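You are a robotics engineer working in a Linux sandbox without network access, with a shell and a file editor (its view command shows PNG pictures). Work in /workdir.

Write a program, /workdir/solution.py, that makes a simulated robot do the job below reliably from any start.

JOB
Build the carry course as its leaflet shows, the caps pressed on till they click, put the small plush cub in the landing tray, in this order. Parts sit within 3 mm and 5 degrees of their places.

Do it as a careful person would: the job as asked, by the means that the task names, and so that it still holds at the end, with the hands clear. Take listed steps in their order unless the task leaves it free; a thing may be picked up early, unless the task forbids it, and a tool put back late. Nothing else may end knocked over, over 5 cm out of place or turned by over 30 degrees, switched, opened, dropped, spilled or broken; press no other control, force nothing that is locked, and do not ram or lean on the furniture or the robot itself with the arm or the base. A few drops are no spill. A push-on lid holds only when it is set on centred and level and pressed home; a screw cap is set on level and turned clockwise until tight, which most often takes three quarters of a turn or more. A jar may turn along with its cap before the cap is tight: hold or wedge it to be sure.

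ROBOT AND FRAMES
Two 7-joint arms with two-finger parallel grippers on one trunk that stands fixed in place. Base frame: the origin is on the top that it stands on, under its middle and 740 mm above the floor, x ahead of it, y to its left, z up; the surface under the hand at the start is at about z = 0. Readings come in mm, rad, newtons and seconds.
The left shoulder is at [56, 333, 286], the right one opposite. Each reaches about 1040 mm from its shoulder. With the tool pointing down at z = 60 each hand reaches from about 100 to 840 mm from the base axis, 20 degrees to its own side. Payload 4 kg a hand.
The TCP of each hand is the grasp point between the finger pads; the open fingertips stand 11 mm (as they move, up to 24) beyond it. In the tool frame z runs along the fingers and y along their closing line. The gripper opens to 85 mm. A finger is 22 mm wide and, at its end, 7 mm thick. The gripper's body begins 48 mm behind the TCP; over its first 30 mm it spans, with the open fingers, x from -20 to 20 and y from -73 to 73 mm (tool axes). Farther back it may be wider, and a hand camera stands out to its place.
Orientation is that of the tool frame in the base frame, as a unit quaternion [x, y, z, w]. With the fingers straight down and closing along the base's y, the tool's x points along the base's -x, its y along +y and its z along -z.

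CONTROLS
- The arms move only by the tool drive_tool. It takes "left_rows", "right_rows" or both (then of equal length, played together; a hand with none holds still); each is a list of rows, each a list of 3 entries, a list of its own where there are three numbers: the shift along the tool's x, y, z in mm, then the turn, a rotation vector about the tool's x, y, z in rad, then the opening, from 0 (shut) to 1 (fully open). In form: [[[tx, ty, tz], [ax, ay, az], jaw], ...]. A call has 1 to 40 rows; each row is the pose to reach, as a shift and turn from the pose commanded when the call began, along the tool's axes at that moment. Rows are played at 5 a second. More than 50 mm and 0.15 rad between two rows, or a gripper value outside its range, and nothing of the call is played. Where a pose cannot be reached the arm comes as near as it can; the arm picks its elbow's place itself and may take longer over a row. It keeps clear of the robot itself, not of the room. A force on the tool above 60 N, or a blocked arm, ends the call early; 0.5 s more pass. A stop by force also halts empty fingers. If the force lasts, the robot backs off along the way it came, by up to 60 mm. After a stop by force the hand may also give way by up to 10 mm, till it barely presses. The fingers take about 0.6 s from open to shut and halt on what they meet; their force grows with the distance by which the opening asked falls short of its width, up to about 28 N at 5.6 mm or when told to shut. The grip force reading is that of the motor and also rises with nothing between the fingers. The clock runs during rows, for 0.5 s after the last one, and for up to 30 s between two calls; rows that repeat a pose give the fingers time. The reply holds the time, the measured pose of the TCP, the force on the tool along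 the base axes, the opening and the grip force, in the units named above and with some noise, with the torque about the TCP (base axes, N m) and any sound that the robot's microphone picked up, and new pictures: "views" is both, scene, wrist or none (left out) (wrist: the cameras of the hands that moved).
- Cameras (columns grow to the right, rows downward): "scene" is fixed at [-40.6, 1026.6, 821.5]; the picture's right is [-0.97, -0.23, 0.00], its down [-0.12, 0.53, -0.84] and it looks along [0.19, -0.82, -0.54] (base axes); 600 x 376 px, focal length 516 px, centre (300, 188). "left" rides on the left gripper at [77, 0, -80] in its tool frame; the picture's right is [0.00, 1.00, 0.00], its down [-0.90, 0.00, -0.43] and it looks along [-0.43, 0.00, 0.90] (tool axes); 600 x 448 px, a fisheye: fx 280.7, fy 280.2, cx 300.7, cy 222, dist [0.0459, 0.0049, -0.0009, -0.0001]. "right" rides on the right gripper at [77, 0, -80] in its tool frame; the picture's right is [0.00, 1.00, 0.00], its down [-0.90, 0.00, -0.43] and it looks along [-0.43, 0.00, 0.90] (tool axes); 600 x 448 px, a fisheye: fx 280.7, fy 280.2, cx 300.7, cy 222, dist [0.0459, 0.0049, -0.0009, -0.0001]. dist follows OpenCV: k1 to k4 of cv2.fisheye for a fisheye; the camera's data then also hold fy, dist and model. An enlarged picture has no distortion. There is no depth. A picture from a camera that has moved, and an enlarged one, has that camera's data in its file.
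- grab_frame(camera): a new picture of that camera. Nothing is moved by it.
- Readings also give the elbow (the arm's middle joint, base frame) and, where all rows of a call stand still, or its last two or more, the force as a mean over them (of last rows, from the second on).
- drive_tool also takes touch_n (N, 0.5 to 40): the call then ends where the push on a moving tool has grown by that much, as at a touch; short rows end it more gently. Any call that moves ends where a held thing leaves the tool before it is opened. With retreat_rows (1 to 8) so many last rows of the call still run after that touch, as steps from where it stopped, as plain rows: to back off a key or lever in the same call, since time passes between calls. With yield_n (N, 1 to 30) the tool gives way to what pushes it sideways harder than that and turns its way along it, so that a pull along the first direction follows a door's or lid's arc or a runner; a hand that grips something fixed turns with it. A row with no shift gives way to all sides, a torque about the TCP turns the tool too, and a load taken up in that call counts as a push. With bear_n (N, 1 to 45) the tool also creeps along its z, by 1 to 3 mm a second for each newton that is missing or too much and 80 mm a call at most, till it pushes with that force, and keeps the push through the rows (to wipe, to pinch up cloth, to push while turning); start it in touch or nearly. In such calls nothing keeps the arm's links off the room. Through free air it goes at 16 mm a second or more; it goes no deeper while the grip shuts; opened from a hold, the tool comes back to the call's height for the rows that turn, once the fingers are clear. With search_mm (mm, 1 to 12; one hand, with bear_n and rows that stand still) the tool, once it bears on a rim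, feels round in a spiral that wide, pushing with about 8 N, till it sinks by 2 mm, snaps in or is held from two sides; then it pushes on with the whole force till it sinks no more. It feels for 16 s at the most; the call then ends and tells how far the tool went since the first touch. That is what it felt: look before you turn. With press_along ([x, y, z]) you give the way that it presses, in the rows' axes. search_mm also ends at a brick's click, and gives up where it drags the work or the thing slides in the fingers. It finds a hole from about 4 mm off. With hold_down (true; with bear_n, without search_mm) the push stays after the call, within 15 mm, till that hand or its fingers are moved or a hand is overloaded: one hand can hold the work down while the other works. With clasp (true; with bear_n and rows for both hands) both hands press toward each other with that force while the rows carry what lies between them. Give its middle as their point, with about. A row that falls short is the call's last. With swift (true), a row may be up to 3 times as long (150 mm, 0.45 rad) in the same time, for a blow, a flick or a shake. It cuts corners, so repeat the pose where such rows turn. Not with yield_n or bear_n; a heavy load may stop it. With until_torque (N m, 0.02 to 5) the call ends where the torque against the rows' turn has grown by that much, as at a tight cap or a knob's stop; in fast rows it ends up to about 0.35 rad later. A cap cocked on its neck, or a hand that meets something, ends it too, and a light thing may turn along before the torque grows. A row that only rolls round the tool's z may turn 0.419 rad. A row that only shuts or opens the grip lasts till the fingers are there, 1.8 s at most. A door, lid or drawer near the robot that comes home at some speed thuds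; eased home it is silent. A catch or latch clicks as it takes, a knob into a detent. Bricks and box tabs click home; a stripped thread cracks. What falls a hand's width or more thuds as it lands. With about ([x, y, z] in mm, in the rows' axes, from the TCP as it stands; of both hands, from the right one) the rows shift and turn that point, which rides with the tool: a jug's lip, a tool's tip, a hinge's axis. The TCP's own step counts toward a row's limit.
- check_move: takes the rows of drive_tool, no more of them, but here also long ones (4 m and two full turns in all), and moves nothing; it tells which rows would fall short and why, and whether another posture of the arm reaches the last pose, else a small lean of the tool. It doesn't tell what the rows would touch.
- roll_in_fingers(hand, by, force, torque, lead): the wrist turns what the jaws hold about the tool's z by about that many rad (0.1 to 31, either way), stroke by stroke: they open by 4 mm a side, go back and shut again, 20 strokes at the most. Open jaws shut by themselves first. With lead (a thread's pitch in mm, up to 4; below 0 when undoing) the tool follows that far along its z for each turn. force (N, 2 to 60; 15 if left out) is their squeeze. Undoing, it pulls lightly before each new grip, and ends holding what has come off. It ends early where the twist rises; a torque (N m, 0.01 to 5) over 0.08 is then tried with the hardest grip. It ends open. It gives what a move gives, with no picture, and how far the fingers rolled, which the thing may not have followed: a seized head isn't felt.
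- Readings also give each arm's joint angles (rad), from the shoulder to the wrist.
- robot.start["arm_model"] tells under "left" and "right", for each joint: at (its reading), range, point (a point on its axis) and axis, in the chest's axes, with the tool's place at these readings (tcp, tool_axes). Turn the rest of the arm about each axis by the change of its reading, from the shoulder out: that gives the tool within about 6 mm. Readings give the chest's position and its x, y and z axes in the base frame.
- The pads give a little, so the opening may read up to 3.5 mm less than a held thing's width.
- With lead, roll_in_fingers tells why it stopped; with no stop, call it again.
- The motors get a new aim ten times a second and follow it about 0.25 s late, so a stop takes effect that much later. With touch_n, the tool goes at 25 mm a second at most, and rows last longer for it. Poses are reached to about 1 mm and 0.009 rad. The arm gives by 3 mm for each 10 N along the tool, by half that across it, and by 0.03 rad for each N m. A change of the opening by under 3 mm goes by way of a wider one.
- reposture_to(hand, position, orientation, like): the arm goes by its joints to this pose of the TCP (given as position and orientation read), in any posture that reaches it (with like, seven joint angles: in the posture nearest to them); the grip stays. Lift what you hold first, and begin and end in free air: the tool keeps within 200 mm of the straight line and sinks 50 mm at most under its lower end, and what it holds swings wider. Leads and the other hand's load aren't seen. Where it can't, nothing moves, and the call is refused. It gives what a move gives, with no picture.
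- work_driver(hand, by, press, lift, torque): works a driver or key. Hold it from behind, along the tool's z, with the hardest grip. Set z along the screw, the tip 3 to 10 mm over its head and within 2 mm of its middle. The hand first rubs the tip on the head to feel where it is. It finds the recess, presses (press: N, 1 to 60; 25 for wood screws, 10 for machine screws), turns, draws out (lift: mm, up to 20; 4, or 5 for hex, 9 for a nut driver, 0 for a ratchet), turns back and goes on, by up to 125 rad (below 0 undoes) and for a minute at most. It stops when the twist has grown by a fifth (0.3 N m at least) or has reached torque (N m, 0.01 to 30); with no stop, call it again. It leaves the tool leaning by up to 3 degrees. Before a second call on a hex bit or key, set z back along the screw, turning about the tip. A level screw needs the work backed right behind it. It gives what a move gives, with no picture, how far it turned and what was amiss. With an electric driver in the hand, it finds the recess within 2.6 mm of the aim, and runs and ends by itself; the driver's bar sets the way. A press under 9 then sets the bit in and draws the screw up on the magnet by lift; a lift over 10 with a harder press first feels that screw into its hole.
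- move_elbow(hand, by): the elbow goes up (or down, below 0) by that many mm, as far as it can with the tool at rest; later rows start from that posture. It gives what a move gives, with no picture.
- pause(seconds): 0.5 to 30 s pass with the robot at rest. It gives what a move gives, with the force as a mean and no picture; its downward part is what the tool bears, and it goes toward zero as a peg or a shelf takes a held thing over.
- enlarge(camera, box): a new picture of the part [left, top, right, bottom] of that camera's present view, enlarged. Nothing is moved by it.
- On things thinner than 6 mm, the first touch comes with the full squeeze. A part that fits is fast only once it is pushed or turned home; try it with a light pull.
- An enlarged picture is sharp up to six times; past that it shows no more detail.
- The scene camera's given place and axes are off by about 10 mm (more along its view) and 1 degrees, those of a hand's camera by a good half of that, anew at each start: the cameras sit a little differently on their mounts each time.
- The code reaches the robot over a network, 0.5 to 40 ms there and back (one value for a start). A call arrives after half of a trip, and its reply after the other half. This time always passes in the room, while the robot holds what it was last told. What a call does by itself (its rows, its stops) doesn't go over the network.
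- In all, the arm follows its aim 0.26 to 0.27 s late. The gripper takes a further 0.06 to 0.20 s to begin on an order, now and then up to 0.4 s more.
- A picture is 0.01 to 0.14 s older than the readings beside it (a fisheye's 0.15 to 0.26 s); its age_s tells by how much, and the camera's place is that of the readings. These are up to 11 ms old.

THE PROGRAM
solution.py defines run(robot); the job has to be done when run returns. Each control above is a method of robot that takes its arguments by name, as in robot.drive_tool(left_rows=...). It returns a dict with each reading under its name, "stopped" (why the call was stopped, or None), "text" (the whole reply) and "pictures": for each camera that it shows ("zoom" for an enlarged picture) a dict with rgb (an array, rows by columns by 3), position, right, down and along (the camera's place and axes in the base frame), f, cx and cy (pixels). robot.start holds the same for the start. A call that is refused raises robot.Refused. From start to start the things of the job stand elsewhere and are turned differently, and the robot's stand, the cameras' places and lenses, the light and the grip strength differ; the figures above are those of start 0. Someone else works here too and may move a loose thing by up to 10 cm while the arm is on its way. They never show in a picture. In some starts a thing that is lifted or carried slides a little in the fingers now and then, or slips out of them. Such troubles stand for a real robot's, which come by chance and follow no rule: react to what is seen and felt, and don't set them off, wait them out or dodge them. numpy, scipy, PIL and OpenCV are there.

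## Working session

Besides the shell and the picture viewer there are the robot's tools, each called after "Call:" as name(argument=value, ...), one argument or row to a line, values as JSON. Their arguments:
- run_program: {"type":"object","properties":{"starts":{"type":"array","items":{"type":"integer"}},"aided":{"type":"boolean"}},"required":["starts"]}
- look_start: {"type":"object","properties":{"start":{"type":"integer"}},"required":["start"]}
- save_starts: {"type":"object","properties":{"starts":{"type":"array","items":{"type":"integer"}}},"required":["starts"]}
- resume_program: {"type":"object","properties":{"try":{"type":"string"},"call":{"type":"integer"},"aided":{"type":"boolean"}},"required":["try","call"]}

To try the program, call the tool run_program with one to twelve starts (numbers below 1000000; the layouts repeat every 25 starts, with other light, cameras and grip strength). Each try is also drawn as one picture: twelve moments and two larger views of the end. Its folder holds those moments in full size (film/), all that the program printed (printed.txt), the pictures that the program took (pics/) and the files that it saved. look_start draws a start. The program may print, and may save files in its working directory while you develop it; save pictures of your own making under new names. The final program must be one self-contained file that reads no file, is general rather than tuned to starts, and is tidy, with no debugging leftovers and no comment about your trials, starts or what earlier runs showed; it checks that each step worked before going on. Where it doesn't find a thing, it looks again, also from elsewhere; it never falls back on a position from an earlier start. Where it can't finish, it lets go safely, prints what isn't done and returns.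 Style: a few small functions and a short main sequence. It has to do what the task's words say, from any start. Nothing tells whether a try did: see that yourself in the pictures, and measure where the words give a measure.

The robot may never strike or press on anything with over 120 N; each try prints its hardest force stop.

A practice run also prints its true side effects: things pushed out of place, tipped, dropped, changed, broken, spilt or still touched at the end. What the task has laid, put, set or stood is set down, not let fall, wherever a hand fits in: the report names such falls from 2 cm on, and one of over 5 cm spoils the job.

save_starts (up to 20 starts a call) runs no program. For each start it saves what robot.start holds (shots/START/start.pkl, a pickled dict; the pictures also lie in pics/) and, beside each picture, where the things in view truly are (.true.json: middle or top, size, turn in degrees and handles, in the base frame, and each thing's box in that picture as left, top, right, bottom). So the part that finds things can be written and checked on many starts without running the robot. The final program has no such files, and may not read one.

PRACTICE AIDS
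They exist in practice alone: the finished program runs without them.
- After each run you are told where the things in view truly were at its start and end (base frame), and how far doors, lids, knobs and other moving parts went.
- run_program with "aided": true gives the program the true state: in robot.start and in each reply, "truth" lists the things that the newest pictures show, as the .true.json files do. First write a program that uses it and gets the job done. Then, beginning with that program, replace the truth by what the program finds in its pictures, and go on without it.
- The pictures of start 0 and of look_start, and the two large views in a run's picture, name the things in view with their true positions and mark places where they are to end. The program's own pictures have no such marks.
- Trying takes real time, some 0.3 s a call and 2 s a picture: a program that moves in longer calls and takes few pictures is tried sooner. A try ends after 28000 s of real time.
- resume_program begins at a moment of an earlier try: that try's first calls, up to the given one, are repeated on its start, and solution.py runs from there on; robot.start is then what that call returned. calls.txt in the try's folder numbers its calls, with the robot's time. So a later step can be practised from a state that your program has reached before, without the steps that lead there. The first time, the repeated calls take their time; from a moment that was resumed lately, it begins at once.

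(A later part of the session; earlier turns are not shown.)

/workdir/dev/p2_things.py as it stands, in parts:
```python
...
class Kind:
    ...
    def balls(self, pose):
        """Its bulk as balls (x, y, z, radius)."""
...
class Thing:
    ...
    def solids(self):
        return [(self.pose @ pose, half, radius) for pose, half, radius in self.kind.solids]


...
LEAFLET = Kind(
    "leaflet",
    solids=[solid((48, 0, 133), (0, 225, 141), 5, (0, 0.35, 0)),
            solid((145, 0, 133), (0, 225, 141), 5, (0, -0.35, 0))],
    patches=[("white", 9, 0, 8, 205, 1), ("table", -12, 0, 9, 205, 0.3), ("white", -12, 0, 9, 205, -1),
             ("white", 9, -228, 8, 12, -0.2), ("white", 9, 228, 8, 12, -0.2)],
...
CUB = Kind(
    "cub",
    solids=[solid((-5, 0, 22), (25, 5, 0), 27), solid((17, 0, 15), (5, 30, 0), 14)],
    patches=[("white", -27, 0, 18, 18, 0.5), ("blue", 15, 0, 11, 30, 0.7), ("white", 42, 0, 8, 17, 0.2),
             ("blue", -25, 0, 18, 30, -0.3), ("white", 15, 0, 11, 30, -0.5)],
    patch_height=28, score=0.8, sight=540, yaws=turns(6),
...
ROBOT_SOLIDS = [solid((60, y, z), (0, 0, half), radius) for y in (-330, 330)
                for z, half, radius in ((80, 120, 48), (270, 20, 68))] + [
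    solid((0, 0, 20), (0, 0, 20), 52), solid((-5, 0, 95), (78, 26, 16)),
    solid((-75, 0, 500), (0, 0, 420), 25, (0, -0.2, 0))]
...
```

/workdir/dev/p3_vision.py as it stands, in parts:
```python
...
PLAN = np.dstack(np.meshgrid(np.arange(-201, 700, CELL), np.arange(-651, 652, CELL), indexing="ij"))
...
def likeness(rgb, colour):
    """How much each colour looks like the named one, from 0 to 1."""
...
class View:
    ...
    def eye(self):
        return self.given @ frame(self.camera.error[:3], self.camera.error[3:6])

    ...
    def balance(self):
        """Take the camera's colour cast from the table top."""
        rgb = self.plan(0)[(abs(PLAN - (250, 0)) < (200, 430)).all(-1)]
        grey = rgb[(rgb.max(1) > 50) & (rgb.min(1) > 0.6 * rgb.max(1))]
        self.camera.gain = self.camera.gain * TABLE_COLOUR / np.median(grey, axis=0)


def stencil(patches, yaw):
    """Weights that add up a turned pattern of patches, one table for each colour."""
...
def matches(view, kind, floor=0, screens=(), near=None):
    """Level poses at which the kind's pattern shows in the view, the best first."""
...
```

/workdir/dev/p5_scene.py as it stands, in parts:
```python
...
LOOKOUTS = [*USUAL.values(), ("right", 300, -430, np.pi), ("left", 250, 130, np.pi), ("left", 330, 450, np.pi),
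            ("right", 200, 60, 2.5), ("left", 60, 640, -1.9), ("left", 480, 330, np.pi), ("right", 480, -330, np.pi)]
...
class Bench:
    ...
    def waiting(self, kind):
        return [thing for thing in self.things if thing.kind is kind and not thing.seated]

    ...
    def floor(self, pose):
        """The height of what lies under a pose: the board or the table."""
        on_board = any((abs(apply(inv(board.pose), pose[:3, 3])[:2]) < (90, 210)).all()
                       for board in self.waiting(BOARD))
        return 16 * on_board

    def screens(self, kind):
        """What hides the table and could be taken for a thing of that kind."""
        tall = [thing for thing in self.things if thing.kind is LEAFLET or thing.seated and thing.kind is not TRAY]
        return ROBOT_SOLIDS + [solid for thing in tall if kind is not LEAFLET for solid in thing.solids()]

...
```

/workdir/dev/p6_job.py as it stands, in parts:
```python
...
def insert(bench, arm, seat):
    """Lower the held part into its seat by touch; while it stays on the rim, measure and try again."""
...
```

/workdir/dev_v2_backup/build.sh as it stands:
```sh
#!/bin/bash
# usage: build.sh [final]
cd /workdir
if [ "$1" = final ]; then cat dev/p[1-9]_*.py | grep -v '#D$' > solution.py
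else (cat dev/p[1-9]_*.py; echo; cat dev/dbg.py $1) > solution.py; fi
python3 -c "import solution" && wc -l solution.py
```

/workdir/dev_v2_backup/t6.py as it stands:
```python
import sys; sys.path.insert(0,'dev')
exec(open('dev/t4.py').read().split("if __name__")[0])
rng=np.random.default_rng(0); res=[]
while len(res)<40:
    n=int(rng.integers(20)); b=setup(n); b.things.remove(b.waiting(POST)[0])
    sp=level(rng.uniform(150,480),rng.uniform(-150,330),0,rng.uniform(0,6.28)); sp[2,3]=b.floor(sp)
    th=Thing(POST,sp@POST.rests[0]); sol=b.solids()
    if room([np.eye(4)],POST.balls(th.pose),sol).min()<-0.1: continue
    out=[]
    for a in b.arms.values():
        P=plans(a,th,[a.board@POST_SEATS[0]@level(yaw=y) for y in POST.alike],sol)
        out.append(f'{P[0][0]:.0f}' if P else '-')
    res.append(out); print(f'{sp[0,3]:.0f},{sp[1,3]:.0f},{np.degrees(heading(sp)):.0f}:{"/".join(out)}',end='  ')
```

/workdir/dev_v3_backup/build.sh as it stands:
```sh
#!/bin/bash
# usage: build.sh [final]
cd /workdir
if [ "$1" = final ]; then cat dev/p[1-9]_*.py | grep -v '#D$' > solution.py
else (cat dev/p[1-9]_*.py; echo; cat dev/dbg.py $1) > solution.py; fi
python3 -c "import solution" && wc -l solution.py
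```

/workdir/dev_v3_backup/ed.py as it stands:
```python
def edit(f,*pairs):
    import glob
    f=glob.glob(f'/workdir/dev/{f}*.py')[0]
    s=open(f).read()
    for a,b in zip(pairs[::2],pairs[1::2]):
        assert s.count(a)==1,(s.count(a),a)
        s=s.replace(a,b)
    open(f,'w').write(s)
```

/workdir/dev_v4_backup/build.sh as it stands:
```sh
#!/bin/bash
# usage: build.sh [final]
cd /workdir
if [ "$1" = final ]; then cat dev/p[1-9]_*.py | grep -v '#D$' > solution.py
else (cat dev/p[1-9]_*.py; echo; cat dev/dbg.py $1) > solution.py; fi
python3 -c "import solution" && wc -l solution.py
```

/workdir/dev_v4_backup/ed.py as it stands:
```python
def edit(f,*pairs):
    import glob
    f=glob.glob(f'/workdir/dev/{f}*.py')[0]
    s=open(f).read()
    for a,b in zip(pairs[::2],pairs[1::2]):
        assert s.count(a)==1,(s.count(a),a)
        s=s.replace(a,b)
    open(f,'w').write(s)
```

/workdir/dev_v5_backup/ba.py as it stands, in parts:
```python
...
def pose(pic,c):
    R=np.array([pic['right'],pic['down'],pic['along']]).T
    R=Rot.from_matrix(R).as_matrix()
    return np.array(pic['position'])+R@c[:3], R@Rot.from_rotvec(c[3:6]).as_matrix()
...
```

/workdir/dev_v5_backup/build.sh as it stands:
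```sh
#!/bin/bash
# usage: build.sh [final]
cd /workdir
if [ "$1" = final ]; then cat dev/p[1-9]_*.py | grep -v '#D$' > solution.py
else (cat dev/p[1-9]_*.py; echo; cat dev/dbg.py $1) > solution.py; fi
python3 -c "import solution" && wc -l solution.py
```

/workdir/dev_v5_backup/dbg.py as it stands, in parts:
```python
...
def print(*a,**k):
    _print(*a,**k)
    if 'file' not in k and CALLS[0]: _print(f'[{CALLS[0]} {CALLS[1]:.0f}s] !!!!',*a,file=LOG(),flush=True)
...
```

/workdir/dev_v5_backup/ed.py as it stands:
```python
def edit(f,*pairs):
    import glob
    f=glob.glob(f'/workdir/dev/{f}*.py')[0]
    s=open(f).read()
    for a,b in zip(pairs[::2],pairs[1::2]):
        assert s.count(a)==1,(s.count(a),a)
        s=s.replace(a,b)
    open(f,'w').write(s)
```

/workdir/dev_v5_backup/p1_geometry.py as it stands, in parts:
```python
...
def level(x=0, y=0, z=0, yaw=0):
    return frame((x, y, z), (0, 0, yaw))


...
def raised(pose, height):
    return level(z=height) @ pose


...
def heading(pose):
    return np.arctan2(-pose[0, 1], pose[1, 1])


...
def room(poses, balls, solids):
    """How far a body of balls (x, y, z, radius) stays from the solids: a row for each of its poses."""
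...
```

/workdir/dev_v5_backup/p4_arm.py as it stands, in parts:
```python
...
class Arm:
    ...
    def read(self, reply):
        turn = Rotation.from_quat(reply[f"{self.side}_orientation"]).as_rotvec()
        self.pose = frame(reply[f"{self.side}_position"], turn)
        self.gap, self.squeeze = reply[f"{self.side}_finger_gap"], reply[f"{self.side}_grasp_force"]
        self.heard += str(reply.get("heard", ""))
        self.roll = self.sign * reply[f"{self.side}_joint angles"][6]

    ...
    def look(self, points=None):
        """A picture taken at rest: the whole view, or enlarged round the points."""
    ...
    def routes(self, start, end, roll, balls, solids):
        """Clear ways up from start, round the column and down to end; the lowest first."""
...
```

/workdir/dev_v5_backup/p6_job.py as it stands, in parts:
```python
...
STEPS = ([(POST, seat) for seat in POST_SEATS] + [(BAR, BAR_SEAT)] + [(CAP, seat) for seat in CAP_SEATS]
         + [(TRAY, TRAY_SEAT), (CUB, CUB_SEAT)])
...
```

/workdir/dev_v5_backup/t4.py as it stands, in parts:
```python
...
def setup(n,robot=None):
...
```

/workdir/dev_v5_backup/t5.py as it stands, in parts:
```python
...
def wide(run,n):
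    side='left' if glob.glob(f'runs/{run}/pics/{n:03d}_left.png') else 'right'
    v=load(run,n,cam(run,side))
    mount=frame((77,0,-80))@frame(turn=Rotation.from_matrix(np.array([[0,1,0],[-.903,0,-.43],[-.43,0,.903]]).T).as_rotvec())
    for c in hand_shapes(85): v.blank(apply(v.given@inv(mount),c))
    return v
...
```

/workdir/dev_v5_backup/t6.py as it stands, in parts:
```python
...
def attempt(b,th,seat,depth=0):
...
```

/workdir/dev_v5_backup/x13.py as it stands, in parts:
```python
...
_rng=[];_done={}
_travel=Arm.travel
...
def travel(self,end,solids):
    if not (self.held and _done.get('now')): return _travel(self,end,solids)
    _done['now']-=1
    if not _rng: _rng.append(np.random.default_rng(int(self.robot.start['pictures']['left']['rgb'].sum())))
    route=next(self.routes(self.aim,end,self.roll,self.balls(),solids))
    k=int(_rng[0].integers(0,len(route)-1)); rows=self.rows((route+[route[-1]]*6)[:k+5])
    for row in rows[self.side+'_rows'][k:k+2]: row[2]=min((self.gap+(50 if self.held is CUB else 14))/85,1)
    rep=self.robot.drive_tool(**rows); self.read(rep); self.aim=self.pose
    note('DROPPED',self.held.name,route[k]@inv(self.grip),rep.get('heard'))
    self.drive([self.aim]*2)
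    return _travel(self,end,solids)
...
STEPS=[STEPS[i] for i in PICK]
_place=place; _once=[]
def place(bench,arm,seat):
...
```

```bash
cd /workdir; cat > dev/t35.py <<'EOF'
import sys
exec(open('dev/t6.py').read().split("rng=np")[0])
rng=np.random.default_rng(int(sys.argv[1])); res=[]; kind=CUB
while len(res)<int(sys.argv[2]):
    n=int(rng.integers(20)); b=setup(n); bx=b.things[0].pose[0,3]
    for k,seat in STEPS[:6]:
        th=b.waiting(k)[0]; th.pose=b.things[0].pose@seat; th.seated=True
    seat=STEPS[6][1]; b.things.remove(b.waiting(kind)[0])
    sp=level(bx+rng.uniform(-120,120),rng.uniform(-50,60),0,rng.uniform(0,6.28)); sp[2,3]=b.floor(sp)
    th=Thing(kind,sp); sol=b.solids()
    ov=room([np.eye(4)],kind.balls(raised(th.pose,16)),sol).min()
    if ov<-16: continue
    b.things.append(th); t=time.time(); out=attempt(b,th,seat)
    res.append(out); print(n,f'{sp[0,3]-bx+320:.0f},{sp[1,3]:.0f},{sp[2,3]:.0f},{np.degrees(heading(sp)):.0f} ov{ov:.0f}: {out} {time.time()-t:.0f}s',flush=True)
EOF
(timeout 500 python3 dev/t35.py 1 20 > /tmp/a1.txt 2>&1 & timeout 500 python3 dev/t35.py 2 20 > /tmp/a2.txt 2>&1; wait); cat /tmp/a1.txt /tmp/a2.txt | cut -c1-150
```

```text
9 428,-34,0,-19 ov-9: push -13,-13 t0.0 > push 5,17 t0.0 > push 8,-30 t37.2 > detour l t24/24 260,-360 > direct l12.0) 75s
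8 329,-14,16,-76 ov-11: push -13,48 t37.2 > detour r t24/24 130,120 > direct r0.0) 6s
1 316,58,16,-14 ov11: push 0,50 t37.2 > direct l0.0) 6s
14 433,7,0,42 ov-9: push 35,-35 t17.2 > direct l12.0) 37s
3 350,35,16,-139 ov-3: push -5,-17 t0.0 > push -8,30 t37.2 > detour r t24/24 30,180 > direct l24.0) 8s
18 215,21,0,-53 ov-8: detour r t12/12 130,-120 > direct l0.0) 1s
4 262,42,16,-177 ov-7: push 25,43 t37.2 > direct l12.0) 6s
11 323,33,16,53 ov5: push 0,32 t37.2 > detour r t12/12 130,120 > direct r0.0) 7s
10 364,37,16,69 ov-14: push -35,35 t37.2 > detour r t12/12 130,120 > direct r0.0) 8s
4 407,46,16,170 ov-1: detour l t12/12 240,360 > direct l12.0) 2s
14 353,39,16,-13 ov-11: push -17,-5 t17.2 > push -50,0 t37.2 > push 0,32 t37.2 > detour r t46/46 130,120 > direct r0.0) 18s
17 316,48,16,152 ov11: push 13,48 t37.2 > direct l0.0) 5s
9 398,47,16,-122 ov-4: detour r t24/24 30,180 > direct l24.0) 3s
17 215,41,0,59 ov-5: detour l t36/36 130,180 > direct r12.0) 1s
16 290,-15,16,-111 ov-12: NONE 1s
7 408,20,16,-68 ov-15: direct r24.0) 0s
5 330,-28,16,-2 ov-10: NONE 1s
11 341,42,16,-99 ov-3: detour r t24/24 130,120 > direct r0.0) 4s
15 420,26,0,-180 ov-9: detour r t12/12 240,360 > direct r12.0) 2s
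1 321,36,16,106 ov9: detour r t24/24 130,120 > direct r0.0) 3s
16 272,40,16,33 ov-12: push 35,35 t37.2 > direct l24.0) 6s
5 344,30,16,68 ov3: push 0,32 t37.2 > detour r t12/12 130,120 > direct r0.0) 7s
18 352,56,16,-114 ov3: detour r t0/0 130,120 > direct r0.0) 3s
11 414,35,0,114 ov-5: push 48,13 t37.2 > direct l12.0) 6s
14 225,-28,0,-42 ov-12: direct r36.0) 0s
2 363,43,16,-128 ov-13: detour l t24/24 130,120 > direct r0.0) 2s
9 324,15,16,-50 ov2: push 0,32 t17.2 > detour r t24/24 30,180 > direct l24.0) 5s
8 305,48,16,-139 ov9: detour r t36/36 130,120 > direct r0.0) 4s
1 320,26,16,122 ov3: push 0,50 t37.2 > direct r36.0) 3s
3 205,42,0,36 ov-4: push -16,-9 t17.2 > push -5,17 t37.2 > direct l12.0) 5s
2 308,4,16,-137 ov-8: push 0,50 t37.2 > detour r t24/24 130,120 > direct r0.0) 9s
12 425,33,0,-153 ov-5: detour l t24/24 240,360 > direct r12.0) 2s
4 271,52,16,-78 ov-2: detour r t24/24 130,120 > direct r0.0) 3s
0 226,-44,0,-7 ov-8: direct r12.0) 0s
9 214,-27,0,-157 ov-15: push -8,30 t0.0 > push 5,17 t17.2 > NONE 8s
1 360,49,16,-48 ov-3: detour r t24/24 130,120 > direct r0.0) 2s
12 293,-1,16,-70 ov-11: NONE 1s
17 331,37,16,146 ov-5: push 0,32 t37.2 > detour r t24/24 130,120 > direct r0.0) 6s
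16 434,17,0,-12 ov-8: push 5,17 t17.2 > detour r t12/12 240,360 > direct l24.0) 5s
10 201,50,0,-119 ov-3: direct r0.0) 1s
```

```bash
cd /workdir; cat > /tmp/e6.py <<'EOF'
import sys
sys.path.insert(0,'dev')
from ed import edit
edit('p2_','''    patches=[("white", -27, 0, 18, 18, 0.5), ("blue", 15, 0, 11, 30, 0.7), ("white", 42, 0, 8, 17, 0.2),''',
'''    patches=[("white", -27, 0, 18, 18, 0.4), ("blue", 15, 0, 11, 30, 0.85), ("white", 42, 0, 8, 17, 0.12),''',
'''    sag: float = 0 ''','''    give: float = 0.5       # how far it may be squeezed past another thing
    sag: float = 0 ''','''release=64, depth=30)''','''release=64, depth=30, give=10)''')
edit('p3_','''def matches(view, kind, floor=0, screens=(), near=None):
    """Level poses at which the kind's pattern shows in the view, the best first."""''','''def matches(view, kind, least, floor, screens=(), near=None):
    """Level poses at which the kind's pattern reaches the least score in the view, the best first."""''',
'''(kind.score if near is None else 0.5)''','''least''')
edit('p5_','''        self.things = []
''','''        self.things = []
        self.strictness = 1         # how closely a pattern has to match; less in a second search
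''','''        return (pose for floor in (0, 16) for pose in matches(view, kind, floor, self.screens(kind))
''','''        least = kind.score * (self.strictness if kind.holds else 1)
        return (pose for floor in (0, 16) for pose in matches(view, kind, least, floor, self.screens(kind))
''','''        for lookout in sorted(LOOKOUTS, key=lambda lookout: lookout is not first):
''','''        for self.strictness, lookout in product((1, 0.7), sorted(LOOKOUTS, key=lambda lookout: lookout is not first)):
''','''min(free[0], 0) - 0.5 or''','''min(free[0], 0) - kind.give or''')
edit('p6_','''matches(arm.look(), CUB, guesses[0][2, 3], near''','''matches(arm.look(), CUB, 0.5, guesses[0][2, 3], near''')
EOF
python3 /tmp/e6.py
(timeout 500 python3 dev/t35.py 1 20 > /tmp/a1.txt 2>&1 & timeout 500 python3 dev/t35.py 2 20 > /tmp/a2.txt 2>&1; wait); cat /tmp/a1.txt /tmp/a2.txt | cut -c1-150 | grep -E "NONE|LOOP|290,-15|330,-28|214,-27|293,-1|push.*push"; cat dev/t5.py
```

```text
9 428,-34,0,-19 ov-9: push -13,-13 t0.0 > push 5,17 t0.0 > push 8,-30 t37.2 > detour l t24/24 260,-360 > direct l12.0) 77s
3 350,35,16,-139 ov-3: push 5,-17 t0.0 > push 17,-5 t37.2 > detour l t24/24 30,180 > direct l24.0) 8s
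14 353,39,16,-13 ov-11: push 48,-13 t37.2 > push 50,0 t37.2 > detour r t12/12 240,360 > direct r12.0) 11s
16 290,-15,16,-111 ov-12: push 0,50 t17.2 > detour r t24/24 130,120 > direct r0.0) 8s
5 330,-28,16,-2 ov-10: push -50,0 t37.2 > push -50,0 t37.2 > detour l t12/12 130,-120 > direct l0.0) 5s
3 205,42,0,36 ov-4: push -16,-9 t17.2 > push -5,17 t37.2 > direct l12.0) 7s
9 214,-27,0,-157 ov-15: push 0,32 t0.0 > push 0,18 t17.2 > push -27,-16 t37.2 > push -16,27 t37.2 > direct l12.0) 13s
12 293,-1,16,-70 ov-11: push 0,50 t37.2 > detour r t24/24 130,120 > direct r0.0) 5s
exec(open('dev/t1.py').read())
def cam(run,side):
    import re
    l=[l for l in open(f'runs/{run}/log.txt') if 'calibrated '+side in l][0]
    a,b=re.findall(r'\[([^\]]*)\]',l)[1:3]
    c=Camera(); c.error=np.array(eval(a))/[1,1,1,1e3,1e3,1e3,1e3]; c.gain=np.float32(eval(b)); return c
def wide(run,n):
    side='left' if glob.glob(f'runs/{run}/pics/{n:03d}_left.png') else 'right'
    v=load(run,n,cam(run,side))
    mount=frame((77,0,-80))@frame(turn=Rotation.from_matrix(np.array([[0,1,0],[-.903,0,-.43],[-.43,0,.903]]).T).as_rotvec())
    for c in hand_shapes(85): v.blank(apply(v.given@inv(mount),c))
    return v
def picno(run,call):
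    cs=[int(l.split()[0]) for l in open(f'runs/{run}/calls.txt') if l.split()[-1] in('grab_frame','enlarge')]
    fs=sorted({int(f.split('/')[-1].split('_')[0]) for f in glob.glob(f'runs/{run}/pics/*.png')}-{0})
    assert len(cs)==len(fs),(len(cs),len(fs))
    return fs[cs.index(call)]
```

```bash
cd /workdir; cat > dev/t36.py <<'EOF'
exec(open('dev/t5.py').read())
OLD=[("white", -27, 0, 18, 18, 0.5), ("blue", 15, 0, 11, 30, 0.7), ("white", 42, 0, 8, 17, 0.2),("blue", -25, 0, 18, 30, -0.3), ("white", 15, 0, 11, 30, -0.5)]
def scores(v,P,lf):
    plan=v.plan(16+CUB.patch_height,ROBOT_SOLIDS+lf); maps={c:likeness(plan,c) for c in('white','blue')}
    s=np.array([sum(cv2.filter2D(maps[c],-1,t,borderType=cv2.BORDER_CONSTANT) for c,t in stencil(P,y).items()) for y in CUB.yaws])
    s[:,np.hypot(norm(PLAN-v.eye()[:2,3],axis=-1),v.eye()[2,3])>540]=0
    k,i,j=np.unravel_index(s.argmax(),s.shape); m=s.max(); s[:,norm(PLAN-PLAN[i,j],axis=-1)<70]=0
    return f'{PLAN[i,j]} {round(np.degrees(CUB.yaws[k]))} {m:.2f} 2nd {s.max():.2f}'
import re
for run in sys.argv[1:]:
    L=open(f'runs/{run}/log.txt').read()
    x,y,yaw=map(float,re.findall(r'sight leaflet \(([-\d.]+),([-\d.]+),\S+ y([-\d.]+)',L)[-1]); lf=Thing(LEAFLET,level(x,y,0,np.radians(yaw))).solids()
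    fs=sorted(int(f.split('/')[-1].split('_')[0]) for f in glob.glob(f'runs/{run}/pics/*_left.png')+glob.glob(f'runs/{run}/pics/*_right.png'))
    for n in fs[-4:]:
        v=wide(run,n); v.balance() if v.eye()[2,3]>380 else 0
        print(run,n,v.eye()[:3,3].round(),'old',scores(v,OLD,lf),'| new',scores(v,CUB.patches,lf))
EOF
python3 dev/t36.py 031_start204 031_start228 030_start213 030_start217 029_start65 029_start67 2>&1 | cut -c1-160
```

```text
031_start204 299 [ 479. -150.  426.] old [321 123] 96 1.16 2nd 0.62 | new [327 126] 84 1.16 2nd 0.46
031_start204 342 [481. 154. 440.] old [324 126] 96 1.25 2nd 0.62 | new [324 126] 96 1.21 2nd 0.46
031_start204 349 [316. 194. 231.] old [318 126] 96 1.19 2nd 0.32 | new [318 126] 96 1.15 2nd 0.25
031_start204 366 [ 322. -193.  233.] old [ 315 -123] 276 1.12 2nd 0.28 | new [ 315 -123] 276 1.08 2nd 0.22
031_start228 298 [ 487. -150.  435.] old [ 390 -366] 174 0.51 2nd 0.50 | new [ 390 -372] 174 0.41 2nd 0.40
031_start228 352 [471. 150. 427.] old [222 129] 96 1.26 2nd 0.45 | new [222 129] 96 1.21 2nd 0.35
031_start228 359 [216. 189. 218.] old [216 126] 96 1.20 2nd 0.31 | new [222 129] 102 1.15 2nd 0.27
031_start228 374 [ 218. -184.  224.] old [ 210 -120] 276 1.15 2nd 0.40 | new [ 210 -123] 276 1.11 2nd 0.34
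030_start213 802 [ 479. -153.  439.] old [330 123] 84 1.10 2nd 0.61 | new [330 123] 90 1.10 2nd 0.45
030_start213 842 [484. 150. 439.] old [321 126] 96 1.25 2nd 0.61 | new [321 126] 96 1.19 2nd 0.45
030_start213 849 [314. 196. 230.] old [318 126] 96 1.21 2nd 0.44 | new [315 126] 96 1.15 2nd 0.36
030_start213 864 [ 321. -195.  232.] old [ 318 -123] 276 1.18 2nd 0.47 | new [ 321 -126] 270 1.14 2nd 0.38
030_start217 313 [ 381. -429.  433.] old [ 522 -489] 0 0.50 2nd 0.50 | new [ 522 -489] 0 0.40 2nd 0.40
030_start217 359 [480. 153. 429.] old [324 129] 96 1.24 2nd 0.64 | new [324 129] 96 1.19 2nd 0.47
030_start217 366 [317. 197. 220.] old [318 126] 96 1.18 2nd 0.43 | new [324 129] 102 1.12 2nd 0.33
030_start217 382 [ 322. -189.  221.] old [ 318 -123] 270 1.13 2nd 0.53 | new [ 318 -123] 270 1.09 2nd 0.41
029_start65 562 [262.  17. 423.] old [318 -27] 294 0.97 2nd 0.48 | new [318 -27] 294 0.92 2nd 0.38
029_start65 568 [ 90. 716. 432.] old [-201  594] 186 0.23 2nd 0.22 | new [-201  594] 186 0.19 2nd 0.17
029_start65 572 [562. 327. 430.] old [681 126] 264 0.35 2nd 0.31 | new [681 126] 264 0.28 2nd 0.25
029_start65 579 [ 555. -329.  424.] old [ 687 -393] 0 0.50 2nd 0.50 | new [ 687 -393] 0 0.40 2nd 0.40
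029_start67 537 [478. 146. 428.] old [267 -39] 0 0.63 2nd 0.55 | new [267 -39] 0 0.46 2nd 0.43
029_start67 543 [ 482. -151.  424.] old [372 -30] 174 0.90 2nd 0.62 | new [378 -30] 168 0.82 2nd 0.45
029_start67 551 [478. 146. 428.] old [267 -39] 0 0.63 2nd 0.55 | new [267 -42] 0 0.46 2nd 0.43
029_start67 558 [ 483. -151.  424.] old [372 -30] 174 0.91 2nd 0.63 | new [378 -30] 168 0.83 2nd 0.46
```

```bash
cd /workdir; python3 - <<'EOF'
s=open('dev/x13.py').read().split("_place=place")[0]
s=s.replace("'cub':4","'cub':3").replace("""    route=next(self.routes(self.aim,end,self.roll,self.balls(),solids))
    k=int(_rng[0].integers(0,len(route)-1));""","""    route=next(self.routes(self.aim,end,self.roll,self.balls(),solids),None)
    if not route or len(route)<3: return _travel(self,end,solids)
    near=[i for i,p in enumerate(route[:-1]) if abs(p[1,3])<75] or list(range(len(route)-1))
    k=int(_rng[0].choice(near));""")
open('dev/x14.py','w').write(s)
EOF
dev/build.sh dev/x14.py
```

```text
1376 solution.py
```

Call:
run_program(
  starts=[228,234,65,67,54,57],
)

```text
start 228: the program ran to its end; ended at 576 s after 363 calls; force stops 0; side effects: none; picture: runs/032_start228/film.png
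truly, at the start (base frame, mm): hurdle post middle [300.0, 322.0, 69.0], turned -90.0 degrees; hurdle post middle [300.0, 258.0, 69.0], turned -90.0 degrees; striped crossbar middle [191.0, 366.0, 6.0], turned 132.0 degrees; landing tray middle [258.0, -345.0, 17.0], turned 22.0 degrees; post cap middle [337.0, 372.0, 11.0], turned 62.0 degrees; post cap middle [44.0, 110.0, 11.0], turned 164.0 degrees; small plush cub middle [220.0, 122.0, 36.0]; landing tray top [258.0, -345.0, 4.0], turned 22.0 degrees; course leaflet middle [542.0, -23.0, 133.0], turned -81.0 degrees; black lab book middle [530.0, 340.0, 7.0], turned -87.0 degrees
truly, at the end (base frame, mm): hurdle post middle [162.0, 0.0, 81.0], turned -120.0 degrees; hurdle post middle [278.0, 0.0, 81.0], turned -60.0 degrees; striped crossbar middle [220.0, 0.0, 127.0], turned 90.0 degrees; landing tray middle [219.0, -125.0, 33.0], turned -90.0 degrees; post cap middle [337.0, 372.0, 11.0], turned 62.0 degrees; post cap middle [44.0, 110.0, 11.0], turned 164.0 degrees; small plush cub middle [220.0, -122.0, 40.0]; landing tray top [219.0, -125.0, 20.0], turned -90.0 degrees; white lab book middle [530.0, -450.0, 7.0], turned -94.0 degrees; black lab book middle [530.0, 340.0, 7.0], turned -87.0 degrees
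the cub is not in the fingers; trying again
the cub is not in the fingers; trying again
the cub is not in the fingers; trying again
the cub is not in the fingers; trying again
The course is built and the cub lies in the tray.

start 234: the program ran to its end; ended at 451 s after 311 calls; force stops 0; side effects: none; picture: runs/032_start234/film.png
truly, at the start (base frame, mm): hurdle post middle [300.0, 322.0, 69.0], turned -90.0 degrees; hurdle post middle [300.0, 258.0, 69.0], turned -90.0 degrees; striped crossbar middle [343.0, 286.0, 6.0], turned 174.0 degrees; landing tray middle [253.0, -417.0, 17.0], turned -17.0 degrees; post cap middle [390.0, 98.0, 11.0], turned -23.0 degrees; post cap middle [-21.0, 306.0, 11.0], turned -90.0 degrees; small plush cub middle [220.0, 122.0, 36.0]; landing tray top [253.0, -417.0, 4.0], turned -17.0 degrees; course leaflet middle [527.0, -64.0, 133.0], turned -90.0 degrees; black lab book middle [530.0, 340.0, 7.0], turned -87.0 degrees; white lab book middle [530.0, -450.0, 7.0], turned -94.0 degrees
truly, at the end (base frame, mm): hurdle post middle [162.0, 0.0, 81.0], turned -120.0 degrees; hurdle post middle [278.0, 0.0, 81.0], turned -60.0 degrees; striped crossbar middle [219.0, 0.0, 127.0], turned -90.0 degrees; landing tray middle [219.0, -126.0, 33.0], turned -90.0 degrees; post cap middle [390.0, 98.0, 11.0], turned -23.0 degrees; post cap middle [-21.0, 306.0, 11.0], turned -90.0 degrees; small plush cub middle [219.0, -119.0, 40.0]; landing tray top [219.0, -126.0, 20.0], turned -90.0 degrees; white lab book middle [530.0, -450.0, 7.0], turned -94.0 degrees; black lab book middle [530.0, 340.0, 7.0], turned -87.0 degrees
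The course is built and the cub lies in the tray.

start 65: the program ran to its end; ended at 1264 s after 715 calls; force stops 0; side effects: none; picture: runs/032_start65/film.png
truly, at the start (base frame, mm): hurdle post middle [400.0, 322.0, 69.0], turned -90.0 degrees; hurdle post middle [400.0, 258.0, 69.0], turned -90.0 degrees; striped crossbar middle [232.0, 345.0, 6.0], turned -89.0 degrees; landing tray middle [225.0, -381.0, 17.0], turned -91.0 degrees; post cap middle [171.0, 158.0, 11.0], turned -156.0 degrees; post cap middle [194.0, 56.0, 11.0], turned -30.0 degrees; small plush cub middle [320.0, 122.0, 36.0]; landing tray top [225.0, -381.0, 4.0], turned -91.0 degrees; course leaflet middle [634.0, -50.0, 133.0], turned -109.0 degrees; black lab book middle [630.0, 340.0, 7.0], turned -87.0 degrees
truly, at the end (base frame, mm): hurdle post middle [262.0, 0.0, 81.0], turned -90.0 degrees; hurdle post middle [378.0, 0.0, 81.0], turned -52.0 degrees; striped crossbar middle [320.0, 0.0, 127.0], turned -90.0 degrees; landing tray middle [319.0, -125.0, 33.0], turned 90.0 degrees; post cap middle [171.0, 158.0, 11.0], turned -156.0 degrees; post cap middle [194.0, 56.0, 11.0], turned -30.0 degrees; small plush cub middle [298.0, -65.0, 58.0]; landing tray top [319.0, -125.0, 20.0], turned 90.0 degrees
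the crossbar is not in the fingers; trying again
the crossbar is not in the fingers; trying again
the crossbar is not in the fingers; trying again
the cub is not in the fingers; trying again
the cub is no longer where it was; trying again
FAILED the cub could not be put in its place
The course is built and the cub lies in the tray.

start 67: the program ran to its end; ended at 1715 s after 938 calls; force stops 0; side effects: none; picture: runs/032_start67/film.png
truly, at the start (base frame, mm): hurdle post middle [400.0, 322.0, 69.0], turned -90.0 degrees; hurdle post middle [400.0, 258.0, 69.0], turned -90.0 degrees; striped crossbar middle [190.0, 332.0, 6.0], turned 130.0 degrees; landing tray middle [229.0, -362.0, 17.0], turned -29.0 degrees; post cap middle [393.0, 428.0, 11.0], turned -41.0 degrees; post cap middle [437.0, 344.0, 11.0], turned -78.0 degrees; small plush cub middle [320.0, 122.0, 36.0]; landing tray top [229.0, -362.0, 4.0], turned -29.0 degrees; course leaflet middle [585.0, -78.0, 133.0], turned -83.0 degrees; black lab book middle [630.0, 340.0, 7.0], turned -87.0 degrees
truly, at the end (base frame, mm): hurdle post middle [262.0, 0.0, 81.0], turned -118.0 degrees; hurdle post middle [378.0, 0.0, 81.0], turned -60.0 degrees; striped crossbar middle [320.0, 0.0, 127.0], turned 90.0 degrees; landing tray middle [320.0, -126.0, 33.0], turned -90.0 degrees; post cap middle [393.0, 428.0, 11.0], turned -41.0 degrees; post cap middle [437.0, 344.0, 11.0], turned -78.0 degrees; small plush cub middle [259.0, -28.0, 39.0]; landing tray top [320.0, -126.0, 20.0], turned -90.0 degrees
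the crossbar is not in the fingers; trying again
the cub is not in the fingers; trying again
FAILED the cub could not be put in its place
The course is built and the cub lies in the tray.

start 54: the program ran to its end; ended at 2058 s after 1109 calls; force stops 0; side effects: none; picture: runs/032_start54/film.png
truly, at the start (base frame, mm): hurdle post middle [400.0, 322.0, 69.0], turned -90.0 degrees; hurdle post middle [400.0, 258.0, 69.0], turned -90.0 degrees; striped crossbar middle [257.0, 326.0, 6.0], turned 88.0 degrees; landing tray middle [300.0, -400.0, 17.0], turned 81.0 degrees; post cap middle [449.0, 292.0, 11.0], turned -12.0 degrees; post cap middle [402.0, 386.0, 11.0], turned 167.0 degrees; small plush cub middle [320.0, 122.0, 36.0]; landing tray top [300.0, -400.0, 4.0], turned 81.0 degrees; course leaflet middle [612.0, -20.0, 133.0], turned -88.0 degrees; black lab book middle [630.0, 340.0, 7.0], turned -87.0 degrees
truly, at the end (base frame, mm): hurdle post middle [262.0, 0.0, 81.0], turned -150.0 degrees; hurdle post middle [378.0, 0.0, 81.0], turned -60.0 degrees; striped crossbar middle [320.0, -1.0, 127.0], turned 90.0 degrees; landing tray middle [320.0, -126.0, 33.0], turned 90.0 degrees; post cap middle [449.0, 292.0, 11.0], turned -12.0 degrees; post cap middle [402.0, 386.0, 11.0], turned 167.0 degrees; small plush cub middle [310.0, 2.0, 153.0]; landing tray top [320.0, -126.0, 20.0], turned 90.0 degrees
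the crossbar is no longer where it was; trying again
the cub is not in the fingers; trying again
the cub is no longer where it was; trying again
the cub is no longer where it was; trying again
the cub is no longer where it was; trying again
the cub is no longer where it was; trying again
the cub is no longer where it was; trying again
the cub is no longer where it was; trying again
the cub is no longer where it was; trying again
the cub is no longer where it was; trying again
the cub is no longer where it was; trying again
the cub is no longer where it was; trying again
the cub is no longer where it was; trying again
the cub is no longer where it was; trying again
the cub is no longer where it was; trying again
the cub is no longer where it was; trying again
the cub is no longer where it was; trying again
the cub is no longer where it was; trying again
the cub is no longer where it was; trying again
the cub is no longer where it was; trying again
the cub is no longer where it was; trying again
the cub is no longer where it was; trying again
the cub is no longer where it was; trying again
FAILED the cub could not be put in its place
The course is built and the cub lies in the tray.

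start 57: the program ran to its end; ended at 748 s after 452 calls; force stops 0; side effects: none; picture: runs/032_start57/film.png
truly, at the start (base frame, mm): hurdle post middle [400.0, 322.0, 69.0], turned -90.0 degrees; hurdle post middle [400.0, 258.0, 69.0], turned -90.0 degrees; striped crossbar middle [312.0, 361.0, 6.0], turned -10.0 degrees; landing tray middle [317.0, -364.0, 17.0], turned 70.0 degrees; post cap middle [450.0, 242.0, 11.0], turned -94.0 degrees; post cap middle [443.0, 97.0, 11.0], turned -65.0 degrees; small plush cub middle [320.0, 122.0, 36.0]; landing tray top [317.0, -364.0, 4.0], turned 70.0 degrees; black lab book middle [630.0, 340.0, 7.0], turned -87.0 degrees; course leaflet middle [638.0, -68.0, 133.0], turned -92.0 degrees
truly, at the end (base frame, mm): hurdle post middle [262.0, 0.0, 81.0], turned -120.0 degrees; hurdle post middle [378.0, 0.0, 81.0], turned -60.0 degrees; striped crossbar middle [320.0, 0.0, 127.0], turned -90.0 degrees; landing tray middle [320.0, -125.0, 33.0], turned 90.0 degrees; post cap middle [450.0, 242.0, 11.0], turned -94.0 degrees; post cap middle [443.0, 97.0, 11.0], turned -65.0 degrees; small plush cub middle [318.0, -128.0, 41.0]; landing tray top [320.0, -125.0, 20.0], turned 90.0 degrees
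the cub is not in the fingers; trying again
the cub is not in the fingers; trying again
the cub is not in the fingers; trying again
the cub is not in the fingers; trying again
The course is built and the cub lies in the tray.
```

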